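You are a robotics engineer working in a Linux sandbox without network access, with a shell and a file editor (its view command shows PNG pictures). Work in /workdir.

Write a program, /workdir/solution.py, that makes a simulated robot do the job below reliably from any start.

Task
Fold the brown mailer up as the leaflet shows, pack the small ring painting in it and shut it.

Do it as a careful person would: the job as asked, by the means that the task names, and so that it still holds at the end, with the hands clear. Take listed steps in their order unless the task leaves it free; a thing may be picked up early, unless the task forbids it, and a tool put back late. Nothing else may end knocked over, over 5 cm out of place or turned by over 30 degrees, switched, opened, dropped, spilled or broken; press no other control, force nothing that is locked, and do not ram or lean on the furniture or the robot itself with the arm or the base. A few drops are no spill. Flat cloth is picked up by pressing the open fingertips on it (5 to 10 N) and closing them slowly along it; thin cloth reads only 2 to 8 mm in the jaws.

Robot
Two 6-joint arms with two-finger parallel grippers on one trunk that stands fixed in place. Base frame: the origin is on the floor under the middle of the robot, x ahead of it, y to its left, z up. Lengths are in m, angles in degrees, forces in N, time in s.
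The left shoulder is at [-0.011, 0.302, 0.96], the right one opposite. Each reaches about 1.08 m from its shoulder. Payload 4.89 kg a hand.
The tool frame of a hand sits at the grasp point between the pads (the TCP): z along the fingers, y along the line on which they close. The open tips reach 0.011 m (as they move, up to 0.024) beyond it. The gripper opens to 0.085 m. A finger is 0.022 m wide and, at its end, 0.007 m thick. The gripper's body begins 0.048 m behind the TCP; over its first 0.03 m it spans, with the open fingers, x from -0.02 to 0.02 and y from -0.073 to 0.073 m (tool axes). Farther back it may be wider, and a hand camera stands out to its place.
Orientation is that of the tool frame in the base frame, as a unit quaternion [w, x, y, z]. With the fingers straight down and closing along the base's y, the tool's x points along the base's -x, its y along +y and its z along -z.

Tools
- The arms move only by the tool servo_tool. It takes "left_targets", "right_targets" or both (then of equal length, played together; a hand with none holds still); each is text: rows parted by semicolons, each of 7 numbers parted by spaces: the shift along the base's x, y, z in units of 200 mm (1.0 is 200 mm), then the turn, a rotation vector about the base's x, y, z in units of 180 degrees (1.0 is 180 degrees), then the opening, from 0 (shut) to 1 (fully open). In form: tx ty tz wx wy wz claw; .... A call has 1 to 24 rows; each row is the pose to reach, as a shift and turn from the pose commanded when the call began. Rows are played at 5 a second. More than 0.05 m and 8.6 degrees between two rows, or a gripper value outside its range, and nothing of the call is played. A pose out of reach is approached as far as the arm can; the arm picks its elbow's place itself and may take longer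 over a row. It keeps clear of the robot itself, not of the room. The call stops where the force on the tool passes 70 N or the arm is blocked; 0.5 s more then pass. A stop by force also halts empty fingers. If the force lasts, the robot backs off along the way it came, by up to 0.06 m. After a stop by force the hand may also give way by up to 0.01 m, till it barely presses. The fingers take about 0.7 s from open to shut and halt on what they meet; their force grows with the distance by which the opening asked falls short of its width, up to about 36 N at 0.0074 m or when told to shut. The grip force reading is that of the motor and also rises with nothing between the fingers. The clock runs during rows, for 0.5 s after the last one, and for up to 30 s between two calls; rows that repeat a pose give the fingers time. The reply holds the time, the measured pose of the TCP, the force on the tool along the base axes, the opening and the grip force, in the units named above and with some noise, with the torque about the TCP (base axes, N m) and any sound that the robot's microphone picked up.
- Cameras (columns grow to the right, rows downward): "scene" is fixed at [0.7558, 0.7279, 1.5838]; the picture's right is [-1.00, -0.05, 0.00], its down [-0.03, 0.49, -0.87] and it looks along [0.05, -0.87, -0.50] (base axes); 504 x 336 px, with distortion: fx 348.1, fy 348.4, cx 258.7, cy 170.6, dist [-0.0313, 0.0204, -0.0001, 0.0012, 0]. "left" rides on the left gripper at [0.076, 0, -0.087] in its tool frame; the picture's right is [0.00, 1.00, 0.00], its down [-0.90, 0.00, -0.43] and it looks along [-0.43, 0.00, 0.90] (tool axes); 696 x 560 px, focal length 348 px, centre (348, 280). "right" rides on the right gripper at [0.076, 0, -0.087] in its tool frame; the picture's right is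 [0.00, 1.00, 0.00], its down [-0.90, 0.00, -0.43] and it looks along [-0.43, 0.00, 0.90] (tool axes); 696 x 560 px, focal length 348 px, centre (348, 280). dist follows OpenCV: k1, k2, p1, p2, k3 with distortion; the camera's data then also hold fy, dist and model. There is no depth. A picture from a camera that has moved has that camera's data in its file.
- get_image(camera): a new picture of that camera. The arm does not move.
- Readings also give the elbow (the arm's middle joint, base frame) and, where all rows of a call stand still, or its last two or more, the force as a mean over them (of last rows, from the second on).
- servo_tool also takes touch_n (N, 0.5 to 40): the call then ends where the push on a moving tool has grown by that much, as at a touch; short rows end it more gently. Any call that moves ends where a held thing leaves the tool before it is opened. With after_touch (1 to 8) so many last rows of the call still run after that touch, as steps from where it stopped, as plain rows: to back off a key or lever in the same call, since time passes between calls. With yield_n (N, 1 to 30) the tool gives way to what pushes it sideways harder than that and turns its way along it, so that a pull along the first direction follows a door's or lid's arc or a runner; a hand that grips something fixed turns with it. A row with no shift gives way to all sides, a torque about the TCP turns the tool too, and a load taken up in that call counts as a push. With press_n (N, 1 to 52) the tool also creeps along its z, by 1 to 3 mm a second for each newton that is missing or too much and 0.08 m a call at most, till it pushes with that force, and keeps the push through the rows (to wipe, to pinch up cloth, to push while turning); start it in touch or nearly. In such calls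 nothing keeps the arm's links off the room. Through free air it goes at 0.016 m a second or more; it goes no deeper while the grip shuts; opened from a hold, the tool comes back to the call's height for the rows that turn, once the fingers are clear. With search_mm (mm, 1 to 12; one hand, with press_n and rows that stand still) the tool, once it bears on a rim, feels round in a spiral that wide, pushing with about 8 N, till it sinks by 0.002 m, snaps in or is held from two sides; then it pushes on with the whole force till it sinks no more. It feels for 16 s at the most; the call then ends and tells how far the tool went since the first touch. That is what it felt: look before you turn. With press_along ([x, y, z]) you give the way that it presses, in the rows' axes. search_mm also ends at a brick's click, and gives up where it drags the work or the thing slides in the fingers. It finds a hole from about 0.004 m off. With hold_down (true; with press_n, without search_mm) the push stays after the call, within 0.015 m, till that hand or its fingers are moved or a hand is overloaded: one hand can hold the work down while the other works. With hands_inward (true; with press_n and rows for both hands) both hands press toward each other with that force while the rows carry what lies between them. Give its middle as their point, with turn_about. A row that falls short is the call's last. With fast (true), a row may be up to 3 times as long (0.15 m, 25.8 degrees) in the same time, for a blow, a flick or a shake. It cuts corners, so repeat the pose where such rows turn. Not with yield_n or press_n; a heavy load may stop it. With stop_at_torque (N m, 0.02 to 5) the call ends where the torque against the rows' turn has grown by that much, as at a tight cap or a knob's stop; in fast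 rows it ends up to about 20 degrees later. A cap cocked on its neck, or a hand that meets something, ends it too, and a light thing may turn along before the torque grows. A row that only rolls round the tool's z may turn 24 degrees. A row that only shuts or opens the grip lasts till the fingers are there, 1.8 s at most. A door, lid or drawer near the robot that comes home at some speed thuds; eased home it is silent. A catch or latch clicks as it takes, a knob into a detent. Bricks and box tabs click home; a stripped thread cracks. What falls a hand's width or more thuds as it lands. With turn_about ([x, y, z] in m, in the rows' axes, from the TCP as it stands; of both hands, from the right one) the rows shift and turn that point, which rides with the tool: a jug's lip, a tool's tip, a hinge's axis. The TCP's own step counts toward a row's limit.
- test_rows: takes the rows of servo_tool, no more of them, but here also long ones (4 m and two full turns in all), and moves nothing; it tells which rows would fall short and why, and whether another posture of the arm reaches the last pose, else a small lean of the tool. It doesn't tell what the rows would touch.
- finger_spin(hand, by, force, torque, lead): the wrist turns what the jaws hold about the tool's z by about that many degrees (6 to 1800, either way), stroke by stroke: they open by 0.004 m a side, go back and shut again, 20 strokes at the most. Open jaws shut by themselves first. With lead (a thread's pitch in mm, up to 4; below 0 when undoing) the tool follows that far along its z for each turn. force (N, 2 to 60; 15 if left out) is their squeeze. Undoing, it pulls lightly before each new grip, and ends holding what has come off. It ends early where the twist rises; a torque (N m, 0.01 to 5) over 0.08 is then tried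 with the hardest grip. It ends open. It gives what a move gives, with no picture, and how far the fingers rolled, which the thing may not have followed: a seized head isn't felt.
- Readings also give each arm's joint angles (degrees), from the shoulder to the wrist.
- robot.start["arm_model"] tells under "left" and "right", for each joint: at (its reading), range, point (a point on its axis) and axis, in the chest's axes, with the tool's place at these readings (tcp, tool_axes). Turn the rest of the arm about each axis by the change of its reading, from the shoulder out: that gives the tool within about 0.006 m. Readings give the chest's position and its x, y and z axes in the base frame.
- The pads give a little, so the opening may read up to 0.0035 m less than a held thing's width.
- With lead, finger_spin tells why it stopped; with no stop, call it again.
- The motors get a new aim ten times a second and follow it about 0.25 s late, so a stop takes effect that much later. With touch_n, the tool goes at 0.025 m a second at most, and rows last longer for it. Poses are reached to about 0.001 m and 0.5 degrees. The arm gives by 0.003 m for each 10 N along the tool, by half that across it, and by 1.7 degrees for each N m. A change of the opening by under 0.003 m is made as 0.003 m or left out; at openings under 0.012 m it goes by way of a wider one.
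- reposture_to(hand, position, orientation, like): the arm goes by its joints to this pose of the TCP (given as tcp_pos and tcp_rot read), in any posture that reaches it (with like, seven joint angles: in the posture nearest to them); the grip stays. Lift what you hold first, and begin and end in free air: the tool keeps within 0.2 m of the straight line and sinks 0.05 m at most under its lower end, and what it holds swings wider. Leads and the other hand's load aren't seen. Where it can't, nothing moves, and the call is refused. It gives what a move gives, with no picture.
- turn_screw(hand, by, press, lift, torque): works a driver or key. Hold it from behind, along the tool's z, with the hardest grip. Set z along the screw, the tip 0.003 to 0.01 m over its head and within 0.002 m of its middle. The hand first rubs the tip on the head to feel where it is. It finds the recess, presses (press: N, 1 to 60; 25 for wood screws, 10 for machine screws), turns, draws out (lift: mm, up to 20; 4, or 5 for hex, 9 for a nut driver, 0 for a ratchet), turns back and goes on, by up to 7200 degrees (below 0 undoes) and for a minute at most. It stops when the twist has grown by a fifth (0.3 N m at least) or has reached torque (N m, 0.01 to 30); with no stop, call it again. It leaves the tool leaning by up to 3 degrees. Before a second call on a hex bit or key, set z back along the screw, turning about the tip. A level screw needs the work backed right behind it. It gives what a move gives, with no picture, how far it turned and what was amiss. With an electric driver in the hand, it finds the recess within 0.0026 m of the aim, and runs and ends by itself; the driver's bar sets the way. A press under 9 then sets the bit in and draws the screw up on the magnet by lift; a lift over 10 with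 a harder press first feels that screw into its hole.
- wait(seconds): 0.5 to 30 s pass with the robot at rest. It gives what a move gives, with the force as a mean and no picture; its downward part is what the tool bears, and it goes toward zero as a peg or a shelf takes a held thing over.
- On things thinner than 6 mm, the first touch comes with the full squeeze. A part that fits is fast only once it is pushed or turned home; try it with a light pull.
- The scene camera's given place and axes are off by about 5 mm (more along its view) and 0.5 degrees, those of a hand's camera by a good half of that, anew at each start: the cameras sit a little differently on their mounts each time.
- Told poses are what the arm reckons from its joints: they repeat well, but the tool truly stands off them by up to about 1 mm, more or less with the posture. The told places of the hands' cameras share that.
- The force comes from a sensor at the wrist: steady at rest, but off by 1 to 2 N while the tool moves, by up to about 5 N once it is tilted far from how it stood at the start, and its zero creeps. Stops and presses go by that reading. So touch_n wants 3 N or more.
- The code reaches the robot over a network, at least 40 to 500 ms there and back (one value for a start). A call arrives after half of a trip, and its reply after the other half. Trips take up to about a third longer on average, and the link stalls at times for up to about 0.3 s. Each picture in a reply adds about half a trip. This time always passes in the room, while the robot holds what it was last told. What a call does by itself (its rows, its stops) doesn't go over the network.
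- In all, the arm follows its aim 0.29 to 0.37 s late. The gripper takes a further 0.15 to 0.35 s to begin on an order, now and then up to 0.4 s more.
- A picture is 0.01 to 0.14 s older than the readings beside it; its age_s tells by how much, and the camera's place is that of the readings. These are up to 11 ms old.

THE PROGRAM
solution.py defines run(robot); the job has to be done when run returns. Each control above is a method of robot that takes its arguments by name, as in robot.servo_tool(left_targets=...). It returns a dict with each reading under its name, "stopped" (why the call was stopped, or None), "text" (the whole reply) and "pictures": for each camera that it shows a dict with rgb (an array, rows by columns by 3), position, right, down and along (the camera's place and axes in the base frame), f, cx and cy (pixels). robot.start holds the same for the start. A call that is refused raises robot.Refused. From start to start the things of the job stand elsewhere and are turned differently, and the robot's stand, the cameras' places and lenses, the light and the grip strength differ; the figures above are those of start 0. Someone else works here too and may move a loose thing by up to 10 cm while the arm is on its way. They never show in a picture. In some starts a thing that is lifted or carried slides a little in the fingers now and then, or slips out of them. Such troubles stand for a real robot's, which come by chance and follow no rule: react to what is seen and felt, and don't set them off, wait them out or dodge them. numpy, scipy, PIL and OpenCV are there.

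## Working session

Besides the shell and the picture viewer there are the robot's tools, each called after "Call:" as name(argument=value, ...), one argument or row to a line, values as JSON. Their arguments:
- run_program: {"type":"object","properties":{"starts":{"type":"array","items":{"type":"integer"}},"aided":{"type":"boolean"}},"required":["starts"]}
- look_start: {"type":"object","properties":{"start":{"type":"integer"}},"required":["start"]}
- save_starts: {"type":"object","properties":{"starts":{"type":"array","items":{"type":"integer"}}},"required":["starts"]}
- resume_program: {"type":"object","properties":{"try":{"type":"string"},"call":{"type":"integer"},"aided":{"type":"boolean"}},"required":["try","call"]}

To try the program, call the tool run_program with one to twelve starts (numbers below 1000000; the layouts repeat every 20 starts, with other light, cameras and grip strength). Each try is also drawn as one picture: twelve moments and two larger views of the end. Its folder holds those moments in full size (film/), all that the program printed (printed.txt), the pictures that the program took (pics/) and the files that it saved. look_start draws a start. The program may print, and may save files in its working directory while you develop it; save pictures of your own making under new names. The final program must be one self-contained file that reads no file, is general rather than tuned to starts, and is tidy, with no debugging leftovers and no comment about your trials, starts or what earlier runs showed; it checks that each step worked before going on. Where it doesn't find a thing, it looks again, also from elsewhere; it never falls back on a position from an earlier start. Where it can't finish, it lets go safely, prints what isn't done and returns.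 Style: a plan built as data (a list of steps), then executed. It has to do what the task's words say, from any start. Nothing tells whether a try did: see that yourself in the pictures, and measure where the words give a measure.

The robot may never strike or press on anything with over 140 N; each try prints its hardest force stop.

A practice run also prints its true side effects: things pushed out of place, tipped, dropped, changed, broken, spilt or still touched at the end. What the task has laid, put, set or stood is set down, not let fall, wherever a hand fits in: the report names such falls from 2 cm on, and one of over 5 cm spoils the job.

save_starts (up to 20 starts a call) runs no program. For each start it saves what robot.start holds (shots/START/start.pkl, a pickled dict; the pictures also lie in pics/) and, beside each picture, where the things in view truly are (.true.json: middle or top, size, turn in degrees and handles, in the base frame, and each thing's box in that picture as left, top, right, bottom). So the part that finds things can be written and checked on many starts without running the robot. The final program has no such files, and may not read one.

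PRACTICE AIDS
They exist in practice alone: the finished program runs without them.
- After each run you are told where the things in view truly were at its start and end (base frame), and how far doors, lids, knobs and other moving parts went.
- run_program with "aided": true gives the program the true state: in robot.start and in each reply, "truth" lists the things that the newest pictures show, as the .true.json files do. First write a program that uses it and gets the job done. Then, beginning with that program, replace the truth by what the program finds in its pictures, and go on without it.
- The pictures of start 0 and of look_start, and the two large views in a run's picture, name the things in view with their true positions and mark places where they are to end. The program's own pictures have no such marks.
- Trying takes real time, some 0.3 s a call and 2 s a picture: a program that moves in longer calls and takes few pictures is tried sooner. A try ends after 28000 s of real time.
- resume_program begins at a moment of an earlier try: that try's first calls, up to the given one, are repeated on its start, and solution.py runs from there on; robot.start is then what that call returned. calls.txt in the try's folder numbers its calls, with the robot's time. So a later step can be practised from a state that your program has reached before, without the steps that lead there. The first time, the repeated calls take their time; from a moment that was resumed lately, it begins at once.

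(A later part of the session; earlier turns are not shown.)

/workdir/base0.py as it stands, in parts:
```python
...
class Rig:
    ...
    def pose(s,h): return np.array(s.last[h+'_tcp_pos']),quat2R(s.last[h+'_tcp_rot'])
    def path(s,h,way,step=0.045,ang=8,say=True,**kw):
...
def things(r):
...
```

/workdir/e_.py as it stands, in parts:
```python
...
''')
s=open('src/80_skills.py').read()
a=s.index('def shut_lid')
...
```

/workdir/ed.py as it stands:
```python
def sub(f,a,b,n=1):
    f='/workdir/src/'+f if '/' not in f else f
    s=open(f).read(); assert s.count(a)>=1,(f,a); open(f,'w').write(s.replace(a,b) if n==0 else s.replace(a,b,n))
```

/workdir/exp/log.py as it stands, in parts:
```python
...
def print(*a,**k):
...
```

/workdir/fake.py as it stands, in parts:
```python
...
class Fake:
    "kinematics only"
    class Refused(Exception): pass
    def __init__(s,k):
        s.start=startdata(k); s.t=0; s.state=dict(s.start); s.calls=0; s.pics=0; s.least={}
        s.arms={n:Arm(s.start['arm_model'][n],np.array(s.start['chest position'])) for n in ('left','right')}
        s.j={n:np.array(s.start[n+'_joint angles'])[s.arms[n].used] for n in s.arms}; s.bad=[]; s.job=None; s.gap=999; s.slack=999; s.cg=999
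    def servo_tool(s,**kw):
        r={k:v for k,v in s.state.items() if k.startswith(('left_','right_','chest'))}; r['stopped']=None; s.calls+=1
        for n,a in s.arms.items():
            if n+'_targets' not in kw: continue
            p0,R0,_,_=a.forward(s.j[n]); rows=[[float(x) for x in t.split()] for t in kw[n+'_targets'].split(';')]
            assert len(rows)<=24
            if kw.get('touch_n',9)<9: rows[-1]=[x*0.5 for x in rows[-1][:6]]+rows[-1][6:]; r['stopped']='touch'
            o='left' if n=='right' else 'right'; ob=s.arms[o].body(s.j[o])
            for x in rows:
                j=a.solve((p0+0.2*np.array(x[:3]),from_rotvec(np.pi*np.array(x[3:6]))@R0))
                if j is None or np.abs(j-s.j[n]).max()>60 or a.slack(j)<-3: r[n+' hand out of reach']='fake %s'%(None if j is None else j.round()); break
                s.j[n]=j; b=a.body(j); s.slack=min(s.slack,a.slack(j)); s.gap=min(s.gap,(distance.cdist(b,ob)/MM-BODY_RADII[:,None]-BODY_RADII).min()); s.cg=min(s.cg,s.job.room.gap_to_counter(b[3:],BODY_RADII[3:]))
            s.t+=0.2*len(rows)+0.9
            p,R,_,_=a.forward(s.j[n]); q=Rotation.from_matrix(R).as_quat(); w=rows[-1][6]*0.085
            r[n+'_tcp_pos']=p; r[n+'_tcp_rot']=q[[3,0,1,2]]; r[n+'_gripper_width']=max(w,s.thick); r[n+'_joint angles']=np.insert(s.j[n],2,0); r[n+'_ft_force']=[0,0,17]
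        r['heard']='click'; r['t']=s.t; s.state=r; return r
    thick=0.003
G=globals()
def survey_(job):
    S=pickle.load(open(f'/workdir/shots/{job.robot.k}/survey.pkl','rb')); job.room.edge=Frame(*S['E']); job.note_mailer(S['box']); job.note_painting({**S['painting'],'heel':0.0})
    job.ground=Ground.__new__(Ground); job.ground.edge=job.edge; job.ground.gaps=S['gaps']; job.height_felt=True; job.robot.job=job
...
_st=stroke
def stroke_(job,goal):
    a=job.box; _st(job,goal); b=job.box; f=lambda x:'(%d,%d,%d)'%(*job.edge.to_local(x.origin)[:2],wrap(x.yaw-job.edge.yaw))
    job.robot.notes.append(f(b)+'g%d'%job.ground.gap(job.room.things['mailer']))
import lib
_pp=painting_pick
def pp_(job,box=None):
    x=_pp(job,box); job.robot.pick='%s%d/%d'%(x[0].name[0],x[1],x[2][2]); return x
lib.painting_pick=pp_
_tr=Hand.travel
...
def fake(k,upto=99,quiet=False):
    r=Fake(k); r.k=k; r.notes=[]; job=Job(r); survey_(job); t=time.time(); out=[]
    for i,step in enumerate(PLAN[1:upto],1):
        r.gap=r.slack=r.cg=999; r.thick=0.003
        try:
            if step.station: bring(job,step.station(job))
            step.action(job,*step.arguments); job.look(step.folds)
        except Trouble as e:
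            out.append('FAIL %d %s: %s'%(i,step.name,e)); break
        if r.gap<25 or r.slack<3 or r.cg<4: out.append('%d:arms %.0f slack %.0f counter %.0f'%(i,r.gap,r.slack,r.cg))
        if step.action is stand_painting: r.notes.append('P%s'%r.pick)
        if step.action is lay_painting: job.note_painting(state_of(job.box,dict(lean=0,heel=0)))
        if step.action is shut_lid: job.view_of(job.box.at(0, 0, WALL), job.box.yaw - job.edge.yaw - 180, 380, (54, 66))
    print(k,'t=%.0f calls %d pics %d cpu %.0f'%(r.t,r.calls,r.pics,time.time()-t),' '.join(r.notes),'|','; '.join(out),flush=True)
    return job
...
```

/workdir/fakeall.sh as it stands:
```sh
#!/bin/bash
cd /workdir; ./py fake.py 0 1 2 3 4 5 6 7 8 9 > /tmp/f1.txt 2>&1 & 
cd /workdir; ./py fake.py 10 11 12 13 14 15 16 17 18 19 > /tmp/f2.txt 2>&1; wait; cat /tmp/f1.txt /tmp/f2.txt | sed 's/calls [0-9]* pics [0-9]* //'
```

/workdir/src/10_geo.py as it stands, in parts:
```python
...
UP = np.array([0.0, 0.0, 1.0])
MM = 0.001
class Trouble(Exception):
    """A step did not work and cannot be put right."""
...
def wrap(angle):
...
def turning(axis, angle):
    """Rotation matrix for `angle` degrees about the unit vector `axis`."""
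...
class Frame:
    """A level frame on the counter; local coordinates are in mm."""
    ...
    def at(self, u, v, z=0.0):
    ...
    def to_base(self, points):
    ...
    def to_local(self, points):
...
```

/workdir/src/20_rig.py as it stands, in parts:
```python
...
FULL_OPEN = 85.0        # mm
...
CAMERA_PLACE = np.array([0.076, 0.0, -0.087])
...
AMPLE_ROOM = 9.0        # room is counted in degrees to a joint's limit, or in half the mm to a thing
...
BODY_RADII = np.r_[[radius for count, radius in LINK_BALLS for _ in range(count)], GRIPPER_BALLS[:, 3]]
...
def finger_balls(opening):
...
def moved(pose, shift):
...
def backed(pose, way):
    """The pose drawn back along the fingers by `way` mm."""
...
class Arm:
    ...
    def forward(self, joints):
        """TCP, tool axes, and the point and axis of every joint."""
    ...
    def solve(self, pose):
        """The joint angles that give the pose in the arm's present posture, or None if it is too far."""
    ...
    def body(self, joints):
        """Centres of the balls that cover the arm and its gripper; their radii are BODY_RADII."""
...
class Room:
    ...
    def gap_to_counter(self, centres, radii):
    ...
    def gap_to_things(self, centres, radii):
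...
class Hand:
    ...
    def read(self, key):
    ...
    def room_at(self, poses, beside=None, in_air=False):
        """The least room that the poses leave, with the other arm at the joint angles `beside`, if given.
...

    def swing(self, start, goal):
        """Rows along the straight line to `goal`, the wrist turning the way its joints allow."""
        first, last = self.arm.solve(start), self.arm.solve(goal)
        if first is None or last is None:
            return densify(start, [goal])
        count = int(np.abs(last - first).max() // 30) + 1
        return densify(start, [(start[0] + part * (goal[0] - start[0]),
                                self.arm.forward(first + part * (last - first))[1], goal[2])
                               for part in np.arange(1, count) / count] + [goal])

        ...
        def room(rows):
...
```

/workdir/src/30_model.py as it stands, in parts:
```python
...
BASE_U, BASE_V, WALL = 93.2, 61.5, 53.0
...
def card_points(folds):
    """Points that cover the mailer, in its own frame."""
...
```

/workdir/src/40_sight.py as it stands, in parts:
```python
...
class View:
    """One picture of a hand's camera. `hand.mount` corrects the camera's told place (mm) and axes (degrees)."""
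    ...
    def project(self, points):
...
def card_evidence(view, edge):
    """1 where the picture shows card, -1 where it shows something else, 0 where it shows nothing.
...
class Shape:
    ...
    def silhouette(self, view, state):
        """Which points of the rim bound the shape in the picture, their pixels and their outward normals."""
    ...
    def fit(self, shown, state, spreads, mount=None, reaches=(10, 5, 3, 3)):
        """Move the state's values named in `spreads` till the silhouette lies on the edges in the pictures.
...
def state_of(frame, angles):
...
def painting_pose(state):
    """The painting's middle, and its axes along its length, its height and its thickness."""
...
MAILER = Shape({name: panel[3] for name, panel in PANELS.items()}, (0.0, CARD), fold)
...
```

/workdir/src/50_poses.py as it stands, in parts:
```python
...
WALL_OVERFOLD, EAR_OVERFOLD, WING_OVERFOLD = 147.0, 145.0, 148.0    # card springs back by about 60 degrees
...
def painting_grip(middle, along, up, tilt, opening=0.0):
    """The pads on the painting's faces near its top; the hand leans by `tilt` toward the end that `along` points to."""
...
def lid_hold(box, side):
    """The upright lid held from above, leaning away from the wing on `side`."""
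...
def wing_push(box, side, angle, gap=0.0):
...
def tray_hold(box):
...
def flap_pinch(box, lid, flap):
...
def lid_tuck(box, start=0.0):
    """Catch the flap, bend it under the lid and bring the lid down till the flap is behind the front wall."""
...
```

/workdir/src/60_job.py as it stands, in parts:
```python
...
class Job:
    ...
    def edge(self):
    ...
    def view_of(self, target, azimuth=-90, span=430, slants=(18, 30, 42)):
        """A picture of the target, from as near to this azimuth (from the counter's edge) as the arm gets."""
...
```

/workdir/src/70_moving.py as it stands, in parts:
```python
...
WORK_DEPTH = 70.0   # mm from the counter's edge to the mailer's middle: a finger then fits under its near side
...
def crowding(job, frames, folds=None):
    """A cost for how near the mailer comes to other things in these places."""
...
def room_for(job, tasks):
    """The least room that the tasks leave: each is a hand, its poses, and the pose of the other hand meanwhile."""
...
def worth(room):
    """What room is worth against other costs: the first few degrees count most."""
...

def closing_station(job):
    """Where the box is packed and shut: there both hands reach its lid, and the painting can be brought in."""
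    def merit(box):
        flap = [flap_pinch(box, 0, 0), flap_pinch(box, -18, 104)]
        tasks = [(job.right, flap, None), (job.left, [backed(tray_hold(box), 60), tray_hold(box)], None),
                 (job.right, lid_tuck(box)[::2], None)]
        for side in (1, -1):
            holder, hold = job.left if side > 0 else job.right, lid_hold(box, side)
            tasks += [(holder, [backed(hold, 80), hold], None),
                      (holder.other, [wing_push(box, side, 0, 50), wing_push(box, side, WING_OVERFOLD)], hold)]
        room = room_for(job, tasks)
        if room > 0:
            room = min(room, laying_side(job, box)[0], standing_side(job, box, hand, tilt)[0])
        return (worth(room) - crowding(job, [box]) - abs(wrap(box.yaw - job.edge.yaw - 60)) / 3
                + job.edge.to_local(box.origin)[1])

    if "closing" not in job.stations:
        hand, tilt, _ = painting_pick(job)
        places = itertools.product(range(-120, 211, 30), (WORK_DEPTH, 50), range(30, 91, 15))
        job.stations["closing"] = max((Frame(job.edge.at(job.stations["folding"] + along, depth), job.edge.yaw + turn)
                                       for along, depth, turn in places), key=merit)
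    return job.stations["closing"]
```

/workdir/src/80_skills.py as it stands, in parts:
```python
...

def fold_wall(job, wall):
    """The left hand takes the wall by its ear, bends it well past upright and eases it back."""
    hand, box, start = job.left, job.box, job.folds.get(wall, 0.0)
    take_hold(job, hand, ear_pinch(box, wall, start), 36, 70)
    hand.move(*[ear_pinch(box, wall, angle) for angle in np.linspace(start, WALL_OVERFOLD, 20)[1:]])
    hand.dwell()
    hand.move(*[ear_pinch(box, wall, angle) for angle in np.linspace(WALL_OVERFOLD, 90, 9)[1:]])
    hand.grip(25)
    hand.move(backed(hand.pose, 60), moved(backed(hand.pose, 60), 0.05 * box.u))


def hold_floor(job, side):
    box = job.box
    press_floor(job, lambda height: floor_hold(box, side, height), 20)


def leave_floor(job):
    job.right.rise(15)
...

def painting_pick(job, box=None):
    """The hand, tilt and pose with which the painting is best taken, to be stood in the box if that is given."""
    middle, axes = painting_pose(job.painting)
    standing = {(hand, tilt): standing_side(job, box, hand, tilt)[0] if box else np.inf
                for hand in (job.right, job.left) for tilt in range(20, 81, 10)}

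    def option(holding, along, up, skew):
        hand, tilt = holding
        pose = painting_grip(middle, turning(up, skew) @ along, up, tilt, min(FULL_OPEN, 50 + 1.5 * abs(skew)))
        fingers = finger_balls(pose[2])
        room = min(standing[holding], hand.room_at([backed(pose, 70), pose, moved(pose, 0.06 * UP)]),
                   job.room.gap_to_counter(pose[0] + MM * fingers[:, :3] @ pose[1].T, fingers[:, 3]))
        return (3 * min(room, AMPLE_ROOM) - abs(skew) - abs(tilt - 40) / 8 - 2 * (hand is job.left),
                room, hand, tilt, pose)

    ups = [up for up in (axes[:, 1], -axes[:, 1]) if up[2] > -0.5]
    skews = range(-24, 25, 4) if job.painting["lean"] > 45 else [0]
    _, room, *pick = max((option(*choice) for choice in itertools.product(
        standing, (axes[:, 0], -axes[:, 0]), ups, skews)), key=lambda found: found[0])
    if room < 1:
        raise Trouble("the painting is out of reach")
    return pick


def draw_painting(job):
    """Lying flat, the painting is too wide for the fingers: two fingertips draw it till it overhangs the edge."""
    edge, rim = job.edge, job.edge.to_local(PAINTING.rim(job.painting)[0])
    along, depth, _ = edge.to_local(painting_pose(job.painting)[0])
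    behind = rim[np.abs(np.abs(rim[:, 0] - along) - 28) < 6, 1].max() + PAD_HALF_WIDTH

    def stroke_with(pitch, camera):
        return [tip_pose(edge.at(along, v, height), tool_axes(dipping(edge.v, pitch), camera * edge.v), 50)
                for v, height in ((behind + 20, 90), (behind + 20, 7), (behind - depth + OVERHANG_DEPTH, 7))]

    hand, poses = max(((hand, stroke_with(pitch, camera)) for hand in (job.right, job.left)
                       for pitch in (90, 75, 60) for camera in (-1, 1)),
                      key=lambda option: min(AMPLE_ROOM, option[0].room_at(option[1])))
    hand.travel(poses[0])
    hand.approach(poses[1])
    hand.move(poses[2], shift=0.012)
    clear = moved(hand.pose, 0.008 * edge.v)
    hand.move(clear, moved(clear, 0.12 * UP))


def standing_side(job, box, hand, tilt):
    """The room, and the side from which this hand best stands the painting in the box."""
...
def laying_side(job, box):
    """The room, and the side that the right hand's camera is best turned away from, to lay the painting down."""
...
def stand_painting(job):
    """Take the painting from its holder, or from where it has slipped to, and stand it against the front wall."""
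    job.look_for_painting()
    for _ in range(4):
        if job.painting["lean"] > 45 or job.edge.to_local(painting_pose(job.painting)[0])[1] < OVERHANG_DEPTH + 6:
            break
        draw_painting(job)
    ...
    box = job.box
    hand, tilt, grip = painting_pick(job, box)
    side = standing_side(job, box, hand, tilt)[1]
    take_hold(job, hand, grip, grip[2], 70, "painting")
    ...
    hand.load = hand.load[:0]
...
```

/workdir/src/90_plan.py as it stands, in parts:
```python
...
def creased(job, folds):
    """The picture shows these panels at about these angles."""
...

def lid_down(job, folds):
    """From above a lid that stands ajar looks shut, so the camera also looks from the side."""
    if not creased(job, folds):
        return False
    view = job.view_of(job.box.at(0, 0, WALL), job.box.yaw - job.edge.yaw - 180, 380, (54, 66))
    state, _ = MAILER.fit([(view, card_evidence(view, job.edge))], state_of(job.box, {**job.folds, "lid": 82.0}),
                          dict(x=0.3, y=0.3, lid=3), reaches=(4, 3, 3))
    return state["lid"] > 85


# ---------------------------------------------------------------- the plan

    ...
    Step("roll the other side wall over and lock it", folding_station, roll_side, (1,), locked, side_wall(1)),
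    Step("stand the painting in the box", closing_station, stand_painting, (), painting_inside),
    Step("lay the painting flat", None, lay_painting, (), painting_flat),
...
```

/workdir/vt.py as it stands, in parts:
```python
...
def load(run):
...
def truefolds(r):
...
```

```bash
cd /workdir && python3 - <<'E'
import sys; sys.path.insert(0,'/workdir')
from ed import sub
sub('/workdir/fake.py',"s.cg=min(s.cg,s.job.room.gap_to_counter(b[3:],BODY_RADII[3:]))","s.cg=min(s.cg,s.job.room.gap_to_counter(b[3:],BODY_RADII[3:])); s.tg=min(s.tg,s.job.room.gap_to_things(b[3:-7],BODY_RADII[3:-7]))")
sub('/workdir/fake.py',"r.gap=r.slack=r.cg=999;","r.gap=r.slack=r.cg=r.tg=999;")
sub('/workdir/fake.py',"        if step.action is stand_painting:","        if r.tg<20: out.append('%d:THING %.0f'%(i,r.tg))\n        if step.action is stand_painting:")
E
./fakeall.sh | sed 's/(.*P/P/; s/12:arms [0-9]* slack [0-9]* counter [0-9]*//'
```

```text
0 t=562 cpu 6 Pr60/62 | 5:THING -40; 6:THING 12; 7:THING -43; 8:THING -42; 9:THING 10; ; 13:THING 18
1 t=571 cpu 7 Pr40/50 | 5:THING -46; 6:THING 12; 7:THING -43; 8:THING -42; 9:THING 10; ; 13:THING 18
2 t=581 cpu 7 Pr40/50 | 5:THING -27; 6:THING 11; 7:THING -42; 8:THING -41; 9:THING 10; ; 13:THING 19
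3 t=587 cpu 8 Pr40/50 | 5:THING -30; 6:THING 11; 7:THING -42; 8:THING -41; 9:THING 10; ; 13:THING 19
4 t=614 cpu 8 Pr40/50 | 5:THING -30; 6:THING 11; 7:THING -43; 8:THING -42; 9:THING 10; ; 13:THING 19
5 t=578 cpu 7 Pr40/50 | 5:THING -39; 6:THING 12; 7:THING -43; 8:THING -42; 9:THING 10; ; 13:THING 18
6 t=594 cpu 7 Pr40/50 | 2:THING 20; 5:THING -28; 6:THING 11; 7:THING -43; 8:THING -42; 9:THING 10; ; 13:THING 19
7 t=585 cpu 7 Pr40/50 | 5:THING -30; 6:THING 11; 7:THING -43; 8:THING -42; 9:THING 10; ; 13:THING 19
8 t=574 cpu 7 Pl60/50 | 5:THING -39; 6:THING 12; 7:THING -43; 8:THING -42; 9:THING 10; ; 13:THING 18
9 t=21 cpu 6  | FAIL 2 fold the front wall up: the left arm finds no way to where it is needed
10 t=556 cpu 6 Pr40/50 | 5:THING -29; 6:THING 11; 7:THING -43; 8:THING -42; 9:THING 10; ; 13:THING 18
11 t=565 cpu 6 Pl50/50 | 5:THING -28; 6:THING 11; 7:THING -43; 8:THING -42; 9:THING 10; ; 13:THING 19
12 t=600 cpu 8 Pl40/50 | 5:THING -46; 6:THING 12; 7:THING -42; 8:THING -41; 9:THING 10; ; 13:THING 19
13 t=575 cpu 6 Pl70/85 | 5:THING -40; 6:THING 11; 7:THING -43; 8:THING -42; 9:THING 10; ; 13:THING 18
14 t=580 cpu 8 Pr40/50 | 5:THING -40; 6:THING 11; 7:THING -42; 8:THING -42; 9:THING 10; ; 13:THING 19
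15 t=566 cpu 6 Pr40/56 | 5:THING -27; 6:THING 11; 7:THING -42; 8:THING -41; 9:THING 10; ; 13:THING 19
16 t=596 cpu 7 Pl60/50 | 5:THING -28; 6:THING 12; 7:THING -43; 8:THING -42; 9:THING 10; ; 13:THING 18
17 t=573 cpu 7 Pr40/50 | 5:THING -39; 6:THING 12; 7:THING -43; 8:THING -42; 9:THING 10; ; 13:THING 19
18 t=578 cpu 7 Pr40/50 | 5:THING -46; 6:THING 12; 7:THING -43; 8:THING -42; 9:THING 10; ; 13:THING 19
19 t=602 cpu 8 Pr40/50 | 5:THING -40; 6:THING 11; 7:THING -43; 8:THING -42; 9:THING 10; ; 13:THING 19
```

```bash
cd /workdir && python3 - <<'E'
import sys; sys.path.insert(0,'/workdir')
from ed import sub
sub('/workdir/fake.py',"            step.action(job,*step.arguments)","            r.tg=999\n            step.action(job,*step.arguments)")
sub('/workdir/fake.py',"if r.tg<20:","if r.tg<(10 if i!=8 else 99):")
E
./fakeall.sh | sed 's/(.*P/P/; s/12:arms [0-9]* slack [0-9]* counter [0-9]*//' | tr '\n' ' '; echo; grep -i "lean" runs/090_start6/*.txt | grep -v "^runs/090_start6/log" | head -3 | cut -c1-500
```

```text
0 t=562 cpu 5 Pr60/62 | 7:THING -12; 8:THING 13; 9:THING 10;  1 t=571 cpu 6 Pr40/50 | 7:THING -10; 8:THING 30; 9:THING 10;  2 t=581 cpu 6 Pr40/50 | 7:THING -11; 8:THING -11; 9:THING 10;  3 t=587 cpu 7 Pr40/50 | 7:THING -11; 8:THING -13; 9:THING 10;  4 t=614 cpu 6 Pr40/50 | 7:THING -10; 8:THING -11; 9:THING 10;  5 t=578 cpu 6 Pr40/50 | 7:THING -9; 8:THING 21;  6 t=594 cpu 6 Pr40/50 | 7:THING -11; 8:THING -18; 9:THING 10;  7 t=585 cpu 7 Pr40/50 | 7:THING -10; 8:THING 34; 9:THING 10;  8 t=574 cpu 6 Pl60/50 | 7:THING -13; 8:THING 34; 9:THING 10;  9 t=21 cpu 5  | FAIL 2 fold the front wall up: the left arm finds no way to where it is needed 10 t=556 cpu 5 Pr40/50 | 7:THING -6; 8:THING -18; 9:THING 10;  11 t=565 cpu 5 Pl50/50 | 7:THING -11; 8:THING 80; 9:THING 10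;  12 t=600 cpu 7 Pl40/50 | 7:THING -11; 8:THING 81; 9:THING 10;  13 t=575 cpu 5 Pl70/85 | 7:THING -12; 8:THING 77;  14 t=580 cpu 6 Pr40/50 | 7:THING -11; 8:THING 22; 9:THING 10;  15 t=566 cpu 5 Pr40/56 | 7:THING -11; 8:THING -22; 9:THING 10;  16 t=596 cpu 6 Pl60/50 | 7:THING -9; 8:THING 80;  17 t=573 cpu 6 Pr40/50 | 7:THING -13; 8:THING -24; 9:THING 10;  18 t=578 cpu 6 Pr40/50 | 7:THING -11; 8:THING -17; 9:THING 10;  19 t=602 cpu 8 Pr40/50 | 7:THING -11; 8:THING 21; 9:THING 10;  
```

```bash
cd /workdir && python3 - <<'E'
import sys,re; sys.path.insert(0,'/workdir')
from ed import sub
s=open('/workdir/src/80_skills.py').read()
a=s.index('def painting_pick('); b=s.index('def draw_painting(')
new='''def painting_picks(job):
    """The ways to take the painting, the handiest first."""
    middle, axes = painting_pose(job.painting)
    ups = [up for up in (axes[:, 1], -axes[:, 1]) if up[2] > -0.5]
    skews = range(-24, 25, 4) if job.painting["lean"] > 45 else [0]
    picks = []
    for hand, tilt, along, up, skew in itertools.product((job.right, job.left), range(20, 81, 10),
                                                         (axes[:, 0], -axes[:, 0]), ups, skews):
        grip = painting_grip(middle, turning(up, skew) @ along, up, tilt, min(FULL_OPEN, 50 + 1.5 * abs(skew)))
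        fingers = finger_balls(grip[2])
        room = min(AMPLE_ROOM, hand.room_at([backed(grip, 70), grip, moved(grip, 0.06 * UP)]),
                   job.room.gap_to_counter(grip[0] + MM * fingers[:, :3] @ grip[1].T, fingers[:, 3]))
        if room > 1:
            picks.append(Pick(hand, tilt, grip, room, abs(skew) + abs(tilt - 40) / 8 + 2 * (hand is job.left)))
    if not picks:
        raise Trouble("the painting is out of reach")
    return sorted(picks, key=Pick.merit, reverse=True)


def best_pick(job, picks, box):
    """The best of these ways with the box at this place: the arm has to pass its lid and to reach into it."""
    card, best = box.to_base(card_points(job.folds)), None
    for pick in picks:
        if best and best.merit() >= pick.merit():
            break
        pick = pick._replace(room=min(pick.room, standing_side(job, box, pick.hand, pick.tilt)[0],
                                      pick.hand.gap_to(card, [backed(pick.grip, 70), pick.grip]) / 3))
        best = max(best or pick, pick, key=Pick.merit)
    return best


'''
open('/workdir/src/80_skills.py','w').write(s[:a]+new+s[b:])
sub('80_skills.py','''def fold_wall(job, wall):''','''class Pick(namedtuple("Pick", "hand tilt grip room awkwardness")):
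    """A way to take the painting."""

    def merit(self):
        return worth(self.room) / 3 - self.awkwardness


def fold_wall(job, wall):''')
sub('80_skills.py','''    hand, tilt, grip = painting_pick(job, box)
''','''    hand, tilt, grip, room, _ = best_pick(job, painting_picks(job), box)
    if room < 1:
        raise Trouble("the painting cannot be brought to the box")
''')
sub('70_moving.py','''        if room > 0:
            room = min(room, laying_side(job, box)[0], standing_side(job, box, hand, tilt)[0])
        return (worth(room) - crowding(job, [box]) - abs(wrap(box.yaw - job.edge.yaw - 60)) / 3
                + job.edge.to_local(box.origin)[1])
''','''        if room <= 0:
            return worth(room) - 100
        return (worth(min(room, laying_side(job, box)[0])) + 2 * best_pick(job, picks, box).merit()
                - crowding(job, [box]) - abs(wrap(box.yaw - job.edge.yaw - 60)) / 3 + job.edge.to_local(box.origin)[1])
''')
sub('70_moving.py',"        hand, tilt, _ = painting_pick(job)\n","        picks = painting_picks(job)\n")
sub('20_rig.py','''    def swing(self, start, goal):''','''    def gap_to(self, points, poses):
        """The least distance (mm) between these points and the arm, up to the gripper's body, at poses in reach."""
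        bodies = [self.arm.body(self.arm.solve(pose)) for pose in poses]
        return min((distance.cdist(centres, points).min(axis=1) / MM - BODY_RADII).min() for centres in bodies)

    def swing(self, start, goal):''')
sub('/workdir/fake.py','''_pp=painting_pick
def pp_(job,box=None):
    x=_pp(job,box); job.robot.pick='%s%d/%d'%(x[0].name[0],x[1],x[2][2]); return x
lib.painting_pick=pp_''','''_pp=best_pick
def pp_(job,*a):
    x=_pp(job,*a); job.robot.pick='%s%d/%d room %.0f'%(x[0].name[0],x[1],x[2][2],x.room); return x
lib.best_pick=pp_''')
# card that is carried along in a stroke
sub('/workdir/fake.py',"    a=job.box; _st(job,goal); b=job.box;","    a=job.box; job.robot.track=[]; _st(job,goal); b=job.box;")
sub('/workdir/fake.py',"s.j[n]=j; b=a.body(j);","s.j[n]=j; b=a.body(j); s.ride(n,a,j,b,x[6]);")
sub('/workdir/fake.py',"    thick=0.003\n",'''    thick=0.003; held=None; rg=999
    def ride(s,n,a,j,b,w):
        import sys
        f=sys._getframe(2); names=[]
        while f: names.append(f.f_code.co_name); f=f.f_back
        if 'stroke' not in names or w>0.01 or 'travel' in names or 'go_home' in names: s.held=None; return
        p,R,_,_=a.forward(j)
        if s.held is None: s.held=(s.job.room.things['mailer']-p)@R
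        s.rg=min(s.rg,(distance.cdist(b[3:-7],p+s.held@R.T).min(axis=1)/MM-BODY_RADII[3:-7]).min())
''')
sub('/workdir/fake.py',"        if step.action is stand_painting:","        if r.rg<20: out.append('%d:RIDE %.0f'%(i,r.rg))\n        r.rg=999\n        if step.action is stand_painting:")
E
cat lib.py | head -20; ./fakeall.sh | sed 's/cpu \([0-9]*\).*\((.*)g[0-9]* P\)/cpu \1 \2/; s/12:arms [0-9]* slack [0-9]* counter [0-9]*//; s/[79]:THING -\?[0-9]*;//g'
```

```text
import glob
for _f in sorted(glob.glob('/workdir/src/[1-9]*.py'))+['/workdir/devlib.py']: exec(compile(open(_f).read(),_f,'exec'))
class Still:
    def __init__(s,k): s.start=startdata(k)
def hands(k):
    r=Still(k); room=Room(); L=Hand(r,'left',room); R=Hand(r,'right',room); L.other=R; R.other=L; return r,room,L,R
def overlay(view,rgb,shape,state,evidence=None):
    im=np.clip(rgb[...,::-1]*min(2.2,200/np.percentile(rgb,95)),0,255).astype(np.uint8).copy(); im[~view.seen]//=2; im[~view.seen,0]+=60
    if state:
        ch,px,n=shape.silhouette(view,state); off=find_edges(view,evidence,px,n,3) if evidence is not None else np.zeros(len(px))
        for p,o in zip(px,off): cv2.circle(im,(int(round(p[0])),int(round(p[1]))),1,(0,255,0) if abs(o)<1.5 else (0,0,255),-1)
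    return im
def sheet(path,ims,cols,sc=1):
    ims=[cv2.resize(a,None,fx=sc,fy=sc,interpolation=cv2.INTER_AREA) for a in ims]
    while len(ims)%cols: ims.append(ims[0]*0)
    cv2.imwrite(path,np.vstack([np.hstack(ims[i:i+cols]) for i in range(0,len(ims),cols)]))
def logged(run,k):
    "the views that a try logged, with hands that stand as they stood"
    r,room,L,R=hands(k); out=[]
    for e in pickle.load(open(f'/workdir/runs/{run}_start{k}/log.pkl','rb')):
0 t=562 cpu 7 (98,69,60)g156 Pr60/62 room 9 |  7:RIDE 20; 8:THING 28; 8:RIDE 20;  
1 t=571 cpu 7 (85,70,60)g192 Pr40/50 room 9 |  8:THING 30; 8:RIDE 20;  
2 t=590 cpu 8 (146,70,60)g209 Pl40/56 room 9 |  7:RIDE 20; 8:THING 81; 8:RIDE 20;  
3 t=581 cpu 8 (200,69,60)g153 Pr30/50 room 9 |  7:RIDE 20; 8:THING 31;  
4 t=619 cpu 11 (85,49,75)g235 Pr40/62 room 9 |  7:RIDE 20; 8:THING 28; 8:RIDE 20;  
5 t=579 cpu 7 (82,69,60)g188 Pr40/50 room 9 |  8:THING 33; 8:RIDE 20; 
6 t=599 cpu 11 (87,70,75)g132 Pr50/80 room 9 |  7:RIDE 20; 8:THING 26; 8:RIDE 20;  
7 t=585 cpu 8 (100,69,60)g203 Pr40/50 room 9 |  8:THING 34;  
8 t=574 cpu 7 (117,69,60)g87 Pl60/50 room 9 |  7:RIDE 20; 8:THING 34; 8:RIDE 20;  
9 t=21 cpu 6  | FAIL 2 fold the front wall up: the left arm finds no way to where it is needed
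10 t=556 cpu 8 (128,50,75)g192 Pr80/74 room 2 |  8:arms 63 slack 2 counter 4; 8:THING -3; 8:RIDE 20; 
11 t=565 cpu 7 (103,70,60)g201 Pl50/50 room 9 |  7:RIDE 20; 8:THING 80; 8:RIDE 20;  
12 t=600 cpu 8 (131,70,60)g173 Pl40/50 room 9 |  7:RIDE 20; 8:THING 81;  
13 t=575 cpu 6 (112,69,60)g95 Pl70/85 room 6 |  7:RIDE 20; 8:THING 77; 8:RIDE 20; 
14 t=580 cpu 8 (194,69,60)g160 Pr40/50 room 9 |  7:RIDE 20; 8:THING 31; 8:RIDE 20;  
15 t=564 cpu 6 (148,70,60)g205 Pr20/56 room 9 |  7:RIDE 20; 8:THING 34; 8:RIDE 20;  
16 t=596 cpu 8 (84,70,60)g265 Pl60/50 room 9 |  8:THING 80; 8:RIDE 20; 
17 t=584 cpu 10 (127,69,60)g126 Pl60/62 room 9 |  7:RIDE 20; 8:THING 32; 8:RIDE 20;  
18 t=575 cpu 8 (105,69,60)g204 Pr20/50 room 9 |  7:RIDE 20; 8:THING 37; 8:RIDE 20;  
19 t=603 cpu 9 (193,70,60)g216 Pr30/50 room 9 |  7:RIDE 20; 8:THING 31; 8:RIDE 20;  
```

```bash
cd /workdir && cat pv.py pm.py | head -50; cat > vl.py <<'E'
from vt import *
rows=[]
for run in sys.argv[1:]:
    for e in load(run):
        if e['tag']!='lid_down': continue
        job=e['job']; view=View(e['pic'],e['H']); ev=card_evidence(view,job.edge)
        st,share=MAILER.fit([(view,ev)],state_of(job.box,{**job.folds,'lid':82.0}),dict(x=0.3,y=0.3,lid=3),reaches=(4,3,3))
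        print(run,e['n'],'lid %.1f share %.2f'%(st['lid'],share),job.box.to_local(view.told_place).round(0),truefolds(e).get('lid') if e['truth'] else '')
        im=e['pic']['rgb'].copy(); ch,px,_=MAILER.silhouette(view,state_of(job.box,{**job.folds,'lid':91.0}))
        c=view.project(job.box.at(0,0,40)[None])[0].astype(int); x0,y0=max(0,c[0]-100),max(0,c[1]-70)
        im=cv2.resize(im[y0:y0+140,x0:x0+200],None,fx=3,fy=3,interpolation=cv2.INTER_CUBIC); e2=cv2.resize((127+127*ev[y0:y0+140,x0:x0+200]).astype(np.uint8),None,fx=3,fy=3); e2=np.dstack([e2]*3)
        for p in px:
            for i in (im,e2): cv2.circle(i,tuple((3*(p-[x0,y0])+1).astype(int)),1,(0,255,0),-1)
        rows.append(np.hstack([im,e2])); break
cv2.imwrite('v/p.png',np.vstack(rows)[...,::-1])
E
./py vl.py 090_start13 090_start2
```

```text
import sys,pickle,cv2,numpy as np
run=sys.argv[1]; ims=[]
for n in sys.argv[2:]:
    e=pickle.load(open(f'/workdir/runs/{run}/p{int(n):03d}.pkl','rb')); rgb=e['pic']['rgb']
    im=np.clip(rgb[...,::-1]*min(2.2,200/np.percentile(rgb,95)),0,255).astype(np.uint8).copy(); cv2.putText(im,f"{n} {e['hand']} {e['tag']}",(5,25),0,0.8,(0,255,255),2); ims.append(im)
cols=min(3,len(ims)); sc=1 if len(ims)<3 else 0.62
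ims=[cv2.resize(a,None,fx=sc,fy=sc,interpolation=cv2.INTER_AREA) for a in ims]
while len(ims)%cols: ims.append(ims[0]*0)
cv2.imwrite('/workdir/v/p.png',np.vstack([np.hstack(ims[i:i+cols]) for i in range(0,len(ims),cols)]))
import sys,pickle,cv2,numpy as np
# pm.py run:n ... : centre crops
ims=[]
for a in sys.argv[1:]:
    run,n=a.split(':'); e=pickle.load(open(f'/workdir/runs/{run}/p{int(n):03d}.pkl','rb')); rgb=e['pic']['rgb']
    im=np.clip(rgb[...,::-1]*min(2.2,200/np.percentile(rgb,95)),0,255).astype(np.uint8)[40:360,140:560].copy(); cv2.putText(im,f"{run[9:]}:{n} {e['tag']}",(5,18),0,0.55,(0,255,255),1); ims.append(im)
cols=min(3,len(ims))
while len(ims)%cols: ims.append(ims[0]*0)
cv2.imwrite('/workdir/v/p.png',np.vstack([np.hstack(ims[i:i+cols]) for i in range(0,len(ims),cols)]))
090_start13 41 lid 84.6 share 0.90 [-154. -268.  275.] 90.9
090_start2 43 lid 88.4 share 0.64 [-267.  154.  274.] 90.9
```

View /workdir/v/p.png

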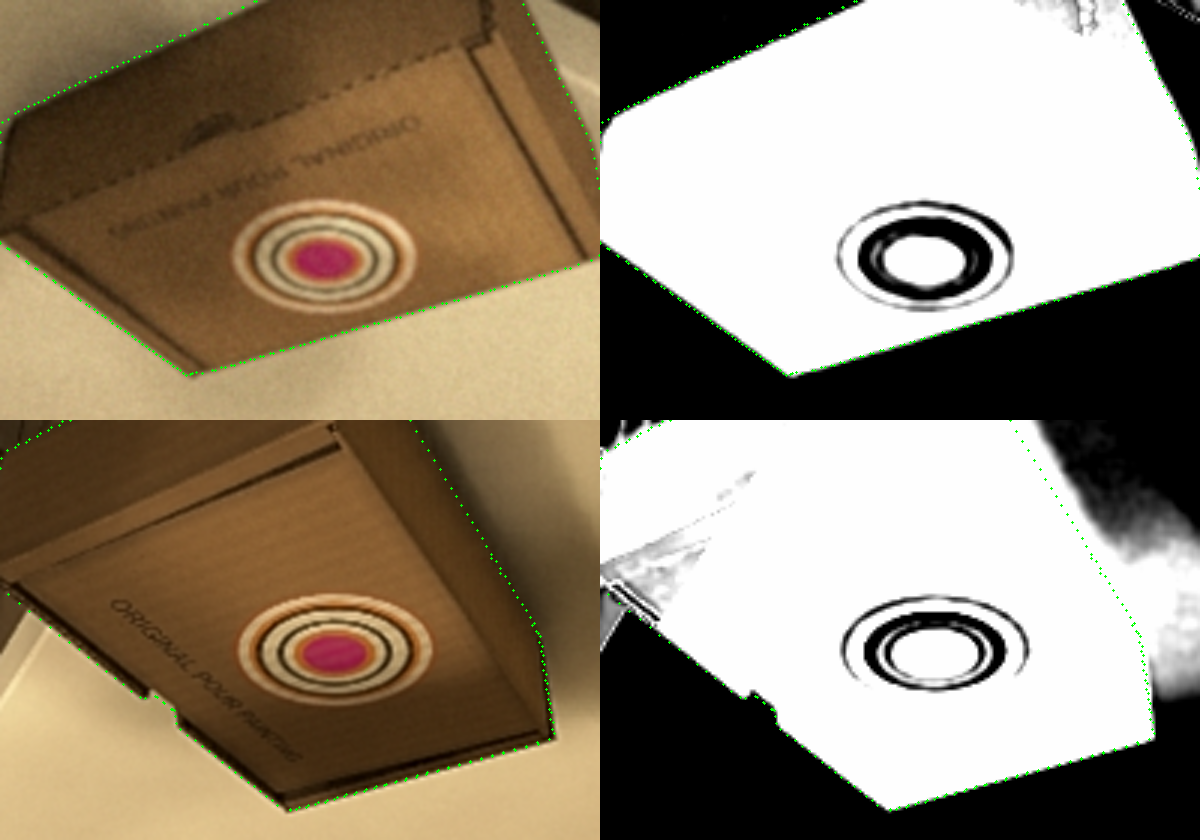

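```bash
cd /workdir && python3 - <<'E'
import sys,re; sys.path.insert(0,'/workdir')
from ed import sub
s=open('/workdir/src/90_plan.py').read()
a=s.index('def lid_down('); b=s.index('# ---------------------------------------------------------------- the plan')
new='''def lid_down(job, folds):
    """From above a lid that stands ajar looks shut, so the camera also looks across it from behind."""
    if not creased(job, folds):
        return False
    view = job.view_of(job.box.at(0, 0, WALL), job.box.yaw - job.edge.yaw + 135, 380, (42, 54))
    shares = [MAILER.fit([(view, card_evidence(view, job.edge))], state_of(job.box, {**job.folds, "lid": lid}),
                         dict(x=1, y=1, lid=1), reaches=(3, 3))[1] for lid in (90.0, 83.0, 79.0, 75.0)]
    return shares[0] > max(shares) - 0.02


'''
open('/workdir/src/90_plan.py','w').write(s[:a]+new+s[b:])
sub('/workdir/fake.py',"job.view_of(job.box.at(0, 0, WALL), job.box.yaw - job.edge.yaw - 180, 380, (54, 66))","job.view_of(job.box.at(0, 0, WALL), job.box.yaw - job.edge.yaw + 135, 380, (42, 54)); out.append('cam %s'%job.box.to_local(job.right.pose[0]+job.right.pose[1]@CAMERA_PLACE).round())")
sub('/workdir/fake.py',"if r.rg<20:","if r.rg<17:")
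E
cat > vl.py <<'E'
from vt import *
for run in sys.argv[1:]:
    for e in load(run):
        if e['step'][0]!=13 or e['tag']=='confirm' or not e['truth']: continue
        job=e['job']; view=View(e['pic'],e['H']); ev=card_evidence(view,job.edge)
        sh=[MAILER.fit([(view,ev)],state_of(job.box,{**job.folds,'flap':90.,'lid':lid}),dict(x=1,y=1,lid=1),reaches=(3,3))[1] for lid in (90.,83.,79.,75.)]
        print(run,e['n'],e['tag'],np.round(sh,2),job.box.to_local(view.told_place).round(0),truefolds(e).get('lid'))
E
./py vl.py 090_start13 090_start2 090_start5 090_start7 089_start13 | grep -v "13 4[2-9] l"; ./fakeall.sh | sed 's/ t=.*cam//' | tr -s ' ' | tr '\n' ';'
cat > e_.py <<'E'
from fake import *
job=fake(10,8); picks=painting_picks(job)
print(job.edge.to_local(painting_pose(job.painting)[0]).round(), wrap(job.painting['yaw']-job.edge.yaw), job.edge.to_local(job.left.arm.base).round(), job.edge.to_local(job.right.arm.base).round(), job.stations)
print([(p.hand.name[0],p.tilt,round(p.room),round(p.awkwardness)) for p in picks[:12]],len(picks), [(p.tilt,round(p.room),round(p.awkwardness)) for p in picks if p.hand is job.left][:8])
for u in range(-52,420,45):
    print(u,[ '%s%d:%.0f'%(p.hand.name[0],p.tilt,p.room) for rel in (30,45,60,75,90) for p in [best_pick(job,picks,Frame(job.edge.at(u,70),job.edge.yaw+rel))]])
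E
./py e_.py
```

```text
090_start13 40 look [0.75 0.89 0.9  0.76] [-117.  -50.  463.] 90.9
090_start13 41 lid_down [0.9  0.91 0.83 0.78] [-154. -268.  275.] 90.9
090_start2 42 look [0.65 0.94 0.94 0.81] [-118.  -51.  461.] 90.9
090_start2 43 lid_down [0.63 0.42 0.32 0.27] [-267.  154.  274.] 90.9
090_start5 42 look [0.8  0.96 0.96 0.84] [-119.  -49.  463.] 90.8
090_start5 43 lid_down [0.95 0.95 0.86 0.82] [-219. -218.  275.] 90.8
090_start7 42 look [0.83 0.94 0.93 0.8 ] [-117.  -52.  462.] 90.9
090_start7 43 lid_down [0.94 0.95 0.85 0.81] [-219. -217.  276.] 90.9
089_start13 50 lid_down [0.85 0.94 0.94 0.82] [-219. -217.  275.] 79.3
089_start13 51 look [0.24 0.24 0.25 0.22] [-118.  -68.  440.] 79.3
089_start13 52 lid_down [0.85 0.94 0.94 0.82] [-218. -218.  275.] 79.3
0 [-220. 127. 335.];1 [-220. 127. 335.];2 [-180. 180. 335.];3 [-180. 180. 335.];4 [-180. 180. 335.];5 [-220. 127. 335.];6 [-180. 180. 335.];7 [-220. 127. 335.];8 [-180. 180. 335.];9 t=21 cpu 6 | FAIL 2 fold the front wall up: the left arm finds no way to where it is needed;10 [-180. 180. 335.];11 [-220. 127. 335.];12 [-180. 180. 335.];13 [-220. 127. 335.];14 [-180. 180. 335.];15 [-180. 180. 335.];16 [-220. 127. 335.];17 [-180. 180. 335.];18 [-220. 127. 335.];19 [-180. 180. 335.];10 t=338 calls 137 pics 18 cpu 3 (68,69,90)g195 (68,69,-90)g265 | 7:THING -6
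[-338.  116.   56.] -165.84734732514096 [  -0. -879.   49.] [ 595. -286.   49.] {'folding': np.float64(68.26698265490491)}
[('r', 40, 9, 0), ('r', 50, 9, 1), ('r', 60, 9, 2), ('r', 70, 9, 4), ('r', 40, 9, 4), ('r', 40, 9, 4), ('r', 50, 9, 5), ('r', 50, 9, 5), ('r', 60, 9, 6), ('r', 60, 9, 6), ('r', 70, 9, 8), ('r', 70, 9, 8)] 45 []
-52 ['r70:1', 'r30:-3', 'r30:0', 'r30:1', 'r30:0']
-7 ['r70:6', 'r30:0', 'r30:0', 'r30:0', 'r30:0']
38 ['r30:-0', 'r80:2', 'r40:1', 'r30:2', 'r30:3']
83 ['r30:1', 'r30:2', 'r30:1', 'r50:4', 'r40:4']
128 ['r30:1', 'r30:-1', 'r30:-1', 'r30:-1', 'r50:2']
173 ['r30:2', 'r30:2', 'r30:-0', 'r30:-1', 'r30:-1']
218 ['r30:7', 'r30:3', 'r30:2', 'r30:-0', 'r30:-1']
263 ['r30:9', 'r30:8', 'r30:4', 'r30:4', 'r40:2']
308 ['r40:9', 'r40:8', 'r40:9', 'r40:6', 'r40:9']
353 ['r40:9', 'r40:9', 'r40:8', 'r40:9', 'r40:9']
398 ['r40:9', 'r40:9', 'r40:9', 'r40:9', 'r50:8']
```

```bash
cd /workdir && cat > e_.py <<'E'
from fake import *
job=fake(10,8); picks=painting_picks(job)
def closing(box):
    flap = [flap_pinch(box, 0, 0), flap_pinch(box, -18, 104)]
    tasks = [(job.right, flap, None), (job.left, [backed(tray_hold(box), 60), tray_hold(box)], None),(job.right, lid_tuck(box)[::2], None)]
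    for side in (1, -1):
        holder, hold = job.left if side > 0 else job.right, lid_hold(box, side)
        tasks += [(holder, [backed(hold, 80), hold], None),(holder.other, [wing_push(box, side, 0, 50), wing_push(box, side, WING_OVERFOLD)], hold)]
    return room_for(job,tasks)
for d in (70,50):
  for u in range(38,330,30):
    o=[]
    for rel in (45,60,75,90):
        b=Frame(job.edge.at(u,d),job.edge.yaw+rel); card=b.to_base(card_points(job.folds))
        g=max(((p.hand.gap_to(card,[backed(p.grip,70),p.grip]),p.tilt) for p in picks if p.room>5 and standing_side(job,b,p.hand,p.tilt)[0]>5),default=(0,0))
        o.append('c%.0f g%.0f/%d'%(closing(b),*g))
    print(d,u,o)
E
./py e_.py
```

```text
10 t=338 calls 137 pics 18 cpu 2 (68,69,90)g195 (68,69,-90)g265 | 7:THING -6
70 38 ['c-inf g4/50', 'c-inf g3/40', 'c-inf g6/30', 'c-inf g5/30']
70 68 ['c-inf g-1/30', 'c-inf g2/50', 'c-inf g10/50', 'c-inf g11/50']
70 98 ['c-inf g5/30', 'c-inf g3/30', 'c-inf g7/50', 'c-inf g25/50']
70 128 ['c-inf g-2/30', 'c-inf g-3/30', 'c-inf g-2/30', 'c-inf g15/70']
70 158 ['c-inf g1/30', 'c-inf g4/30', 'c15 g-0/30', 'c-inf g-2/60']
70 188 ['c-inf g3/30', 'c-inf g-3/30', 'c14 g-2/30', 'c-inf g1/30']
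70 218 ['c-inf g8/30', 'c-inf g5/30', 'c10 g-1/30', 'c0 g-4/30']
70 248 ['c-inf g22/30', 'c-inf g8/30', 'c-inf g5/40', 'c-3 g4/30']
70 278 ['c-inf g30/30', 'c-inf g19/30', 'c-inf g12/30', 'c-7 g12/40']
70 308 ['c-inf g46/30', 'c-inf g31/30', 'c-inf g25/40', 'c-inf g26/40']
50 38 ['c-inf g21/50', 'c-inf g17/50', 'c-inf g6/50', 'c-inf g14/30']
50 68 ['c-inf g4/30', 'c-inf g20/50', 'c-inf g25/50', 'c-inf g20/50']
50 98 ['c-inf g-0/30', 'c-0 g-1/30', 'c-inf g18/50', 'c-inf g35/50']
50 128 ['c-inf g-2/30', 'c4 g-1/30', 'c15 g-1/30', 'c-inf g27/70']
50 158 ['c-inf g4/30', 'c3 g-0/30', 'c15 g-2/30', 'c-inf g4/60']
50 188 ['c-inf g-3/30', 'c-inf g-3/30', 'c15 g-0/30', 'c5 g1/30']
50 218 ['c-inf g4/30', 'c-inf g2/30', 'c15 g-4/30', 'c1 g-4/30']
50 248 ['c-inf g9/30', 'c-inf g1/40', 'c13 g4/40', 'c-3 g3/40']
50 278 ['c-inf g19/30', 'c-inf g14/30', 'c8 g6/40', 'c-6 g12/40']
50 308 ['c-inf g33/30', 'c-inf g19/40', 'c2 g23/40', 'c-inf g19/40']
```

```bash
cd /workdir && python3 - <<'E'
import sys,re; sys.path.insert(0,'/workdir')
from ed import sub
s=open('/workdir/src/70_moving.py').read()
a=s.index('def closing_station(')
new='''def closing_station(job):
    """Where the box is shut: there both hands reach its lid and, if that can be had, the painting can be put in."""
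    def merit(box):
        flap = [flap_pinch(box, 0, 0), flap_pinch(box, -18, 104)]
        tasks = [(job.right, flap, None), (job.left, [backed(tray_hold(box), 60), tray_hold(box)], None),
                 (job.right, lid_tuck(box)[::2], None)]
        for side in (1, -1):
            holder, hold = job.left if side > 0 else job.right, lid_hold(box, side)
            tasks += [(holder, [backed(hold, 80), hold], None),
                      (holder.other, [wing_push(box, side, 0, 50), wing_push(box, side, WING_OVERFOLD)], hold)]
        room = room_for(job, tasks)
        packing = max(0, 2 * best_pick(job, picks, box).merit()) if room > 0 and picks else 0
        return (worth(room) + packing - crowding(job, [box]) - abs(wrap(box.yaw - job.edge.yaw - 60)) / 3
                + job.edge.to_local(box.origin)[1])

    if "closing" not in job.stations:
        picks = painting_picks(job)
        places = itertools.product(range(-120, 211, 30), (WORK_DEPTH, 50), range(30, 91, 15))
        job.stations["closing"] = max((Frame(job.edge.at(job.stations["folding"] + along, depth), job.edge.yaw + turn)
                                       for along, depth, turn in places), key=merit)
    return job.stations["closing"]


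def packing_station(job):
    """The closing station, unless the lid there is in the way of the arm that fetches the painting."""
    picks, closing = painting_picks(job), closing_station(job)
    if not picks or best_pick(job, picks, closing).room > 4:
        return closing
    here = job.edge.to_local(closing.origin)[0]
    places = [Frame(job.edge.at(here + along, WORK_DEPTH), job.edge.yaw + turn)
              for along in range(-160, 161, 40) for turn in (30, 60, 90)]
    return max(places, key=lambda box: 2 * best_pick(job, picks, box).merit() - crowding(job, [box])
               - np.linalg.norm(box.origin - closing.origin) / MM / 10)
'''
open('/workdir/src/70_moving.py','w').write(s[:a]+new)
sub('80_skills.py','''    if not picks:
        raise Trouble("the painting is out of reach")
''','')
sub('80_skills.py','''    card, best = box.to_base(card_points(job.folds)), None
''','''    card, laying, best = box.to_base(card_points(job.folds)), laying_side(job, box)[0], None
    standing = {way: standing_side(job, box, *way)[0] for way in {pick[:2] for pick in picks}}
''')
sub('80_skills.py','''min(pick.room, standing_side(job, box, pick.hand, pick.tilt)[0],''','''min(pick.room, laying, standing[pick[:2]],''')
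sub('80_skills.py','''    box = job.box
    hand, tilt, grip, room, _ = best_pick(job, painting_picks(job), box)
    if room < 1:
        raise Trouble("the painting cannot be brought to the box")
''','''    box, picks = job.box, painting_picks(job)
    if not picks or best_pick(job, picks, box).room < 1:
        raise Trouble("the painting cannot be brought to the box")
    hand, tilt, grip, *_ = best_pick(job, picks, box)
''')
sub('90_plan.py','"stand the painting in the box", closing_station','"stand the painting in the box", packing_station')
E
./fakeall.sh | sed 's/cpu \([0-9]*\).*-90)g[0-9]*/cpu \1/; s/12:arms [0-9]* slack [0-9]* counter [0-9]*//; s/[79]:THING -\?[0-9]*;//g; s/cam.*//'
```

```text
0 t=562 cpu 6 (98,69,60)g156 Pr60/62 room 9 |  8:THING 28;  ; 
1 t=572 cpu 8 (85,70,60)g192 Pr40/50 room 9 |  8:THING 30;  ; 
2 t=590 cpu 9 (146,70,60)g209 Pl40/56 room 9 |  8:THING 81;  ; 
3 t=581 cpu 9 (200,69,60)g153 Pr30/50 room 9 |  8:THING 31;  ; 
4 t=619 cpu 9 (85,49,75)g235 Pr40/62 room 9 |  8:THING 28;  ; 
5 t=579 cpu 7 (22,70,90)g59 (22,70,-89)g156 (82,69,60)g188 Pr40/50 room 9 |  8:THING 33; ; 
6 t=599 cpu 9 (87,70,75)g132 Pr50/80 room 9 |  8:THING 26;  ; 
7 t=586 cpu 9 (100,69,60)g203 Pr40/50 room 9 |  8:THING 34;  ; 
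8 t=575 cpu 8 (117,69,60)g87 Pl60/50 room 9 |  8:THING 34;  ; 
9 t=21 cpu 6  | FAIL 2 fold the front wall up: the left arm finds no way to where it is needed
10 t=567 cpu 8 (78,69,90)g256 Pr40/56 room 4 (158,70,75)g160 |  8:THING 13;  ; 
11 t=566 cpu 7 (103,70,60)g201 Pl50/50 room 9 |  8:THING 80;  ; 
12 t=600 cpu 10 (131,70,60)g173 Pl40/50 room 9 |  8:THING 81;  ; 
13 t=574 cpu 7 (112,69,60)g95 Pl70/85 room 6 |  8:THING 77; ; 
14 t=580 cpu 9 (194,69,60)g160 Pr40/50 room 9 |  8:THING 31;  ; 
15 t=564 cpu 7 (148,70,60)g205 Pr20/56 room 9 |  8:THING 34;  ; 
16 t=597 cpu 8 (84,70,60)g265 Pl60/50 room 9 |  8:THING 80; ; 
17 t=585 cpu 9 (127,69,60)g126 Pl60/62 room 9 |  8:THING 32;  ; 
18 t=576 cpu 8 (105,69,60)g204 Pr20/50 room 9 |  8:THING 37;  ; 
19 t=603 cpu 10 (193,70,60)g216 Pr30/50 room 9 |  8:THING 31;  ; 
```

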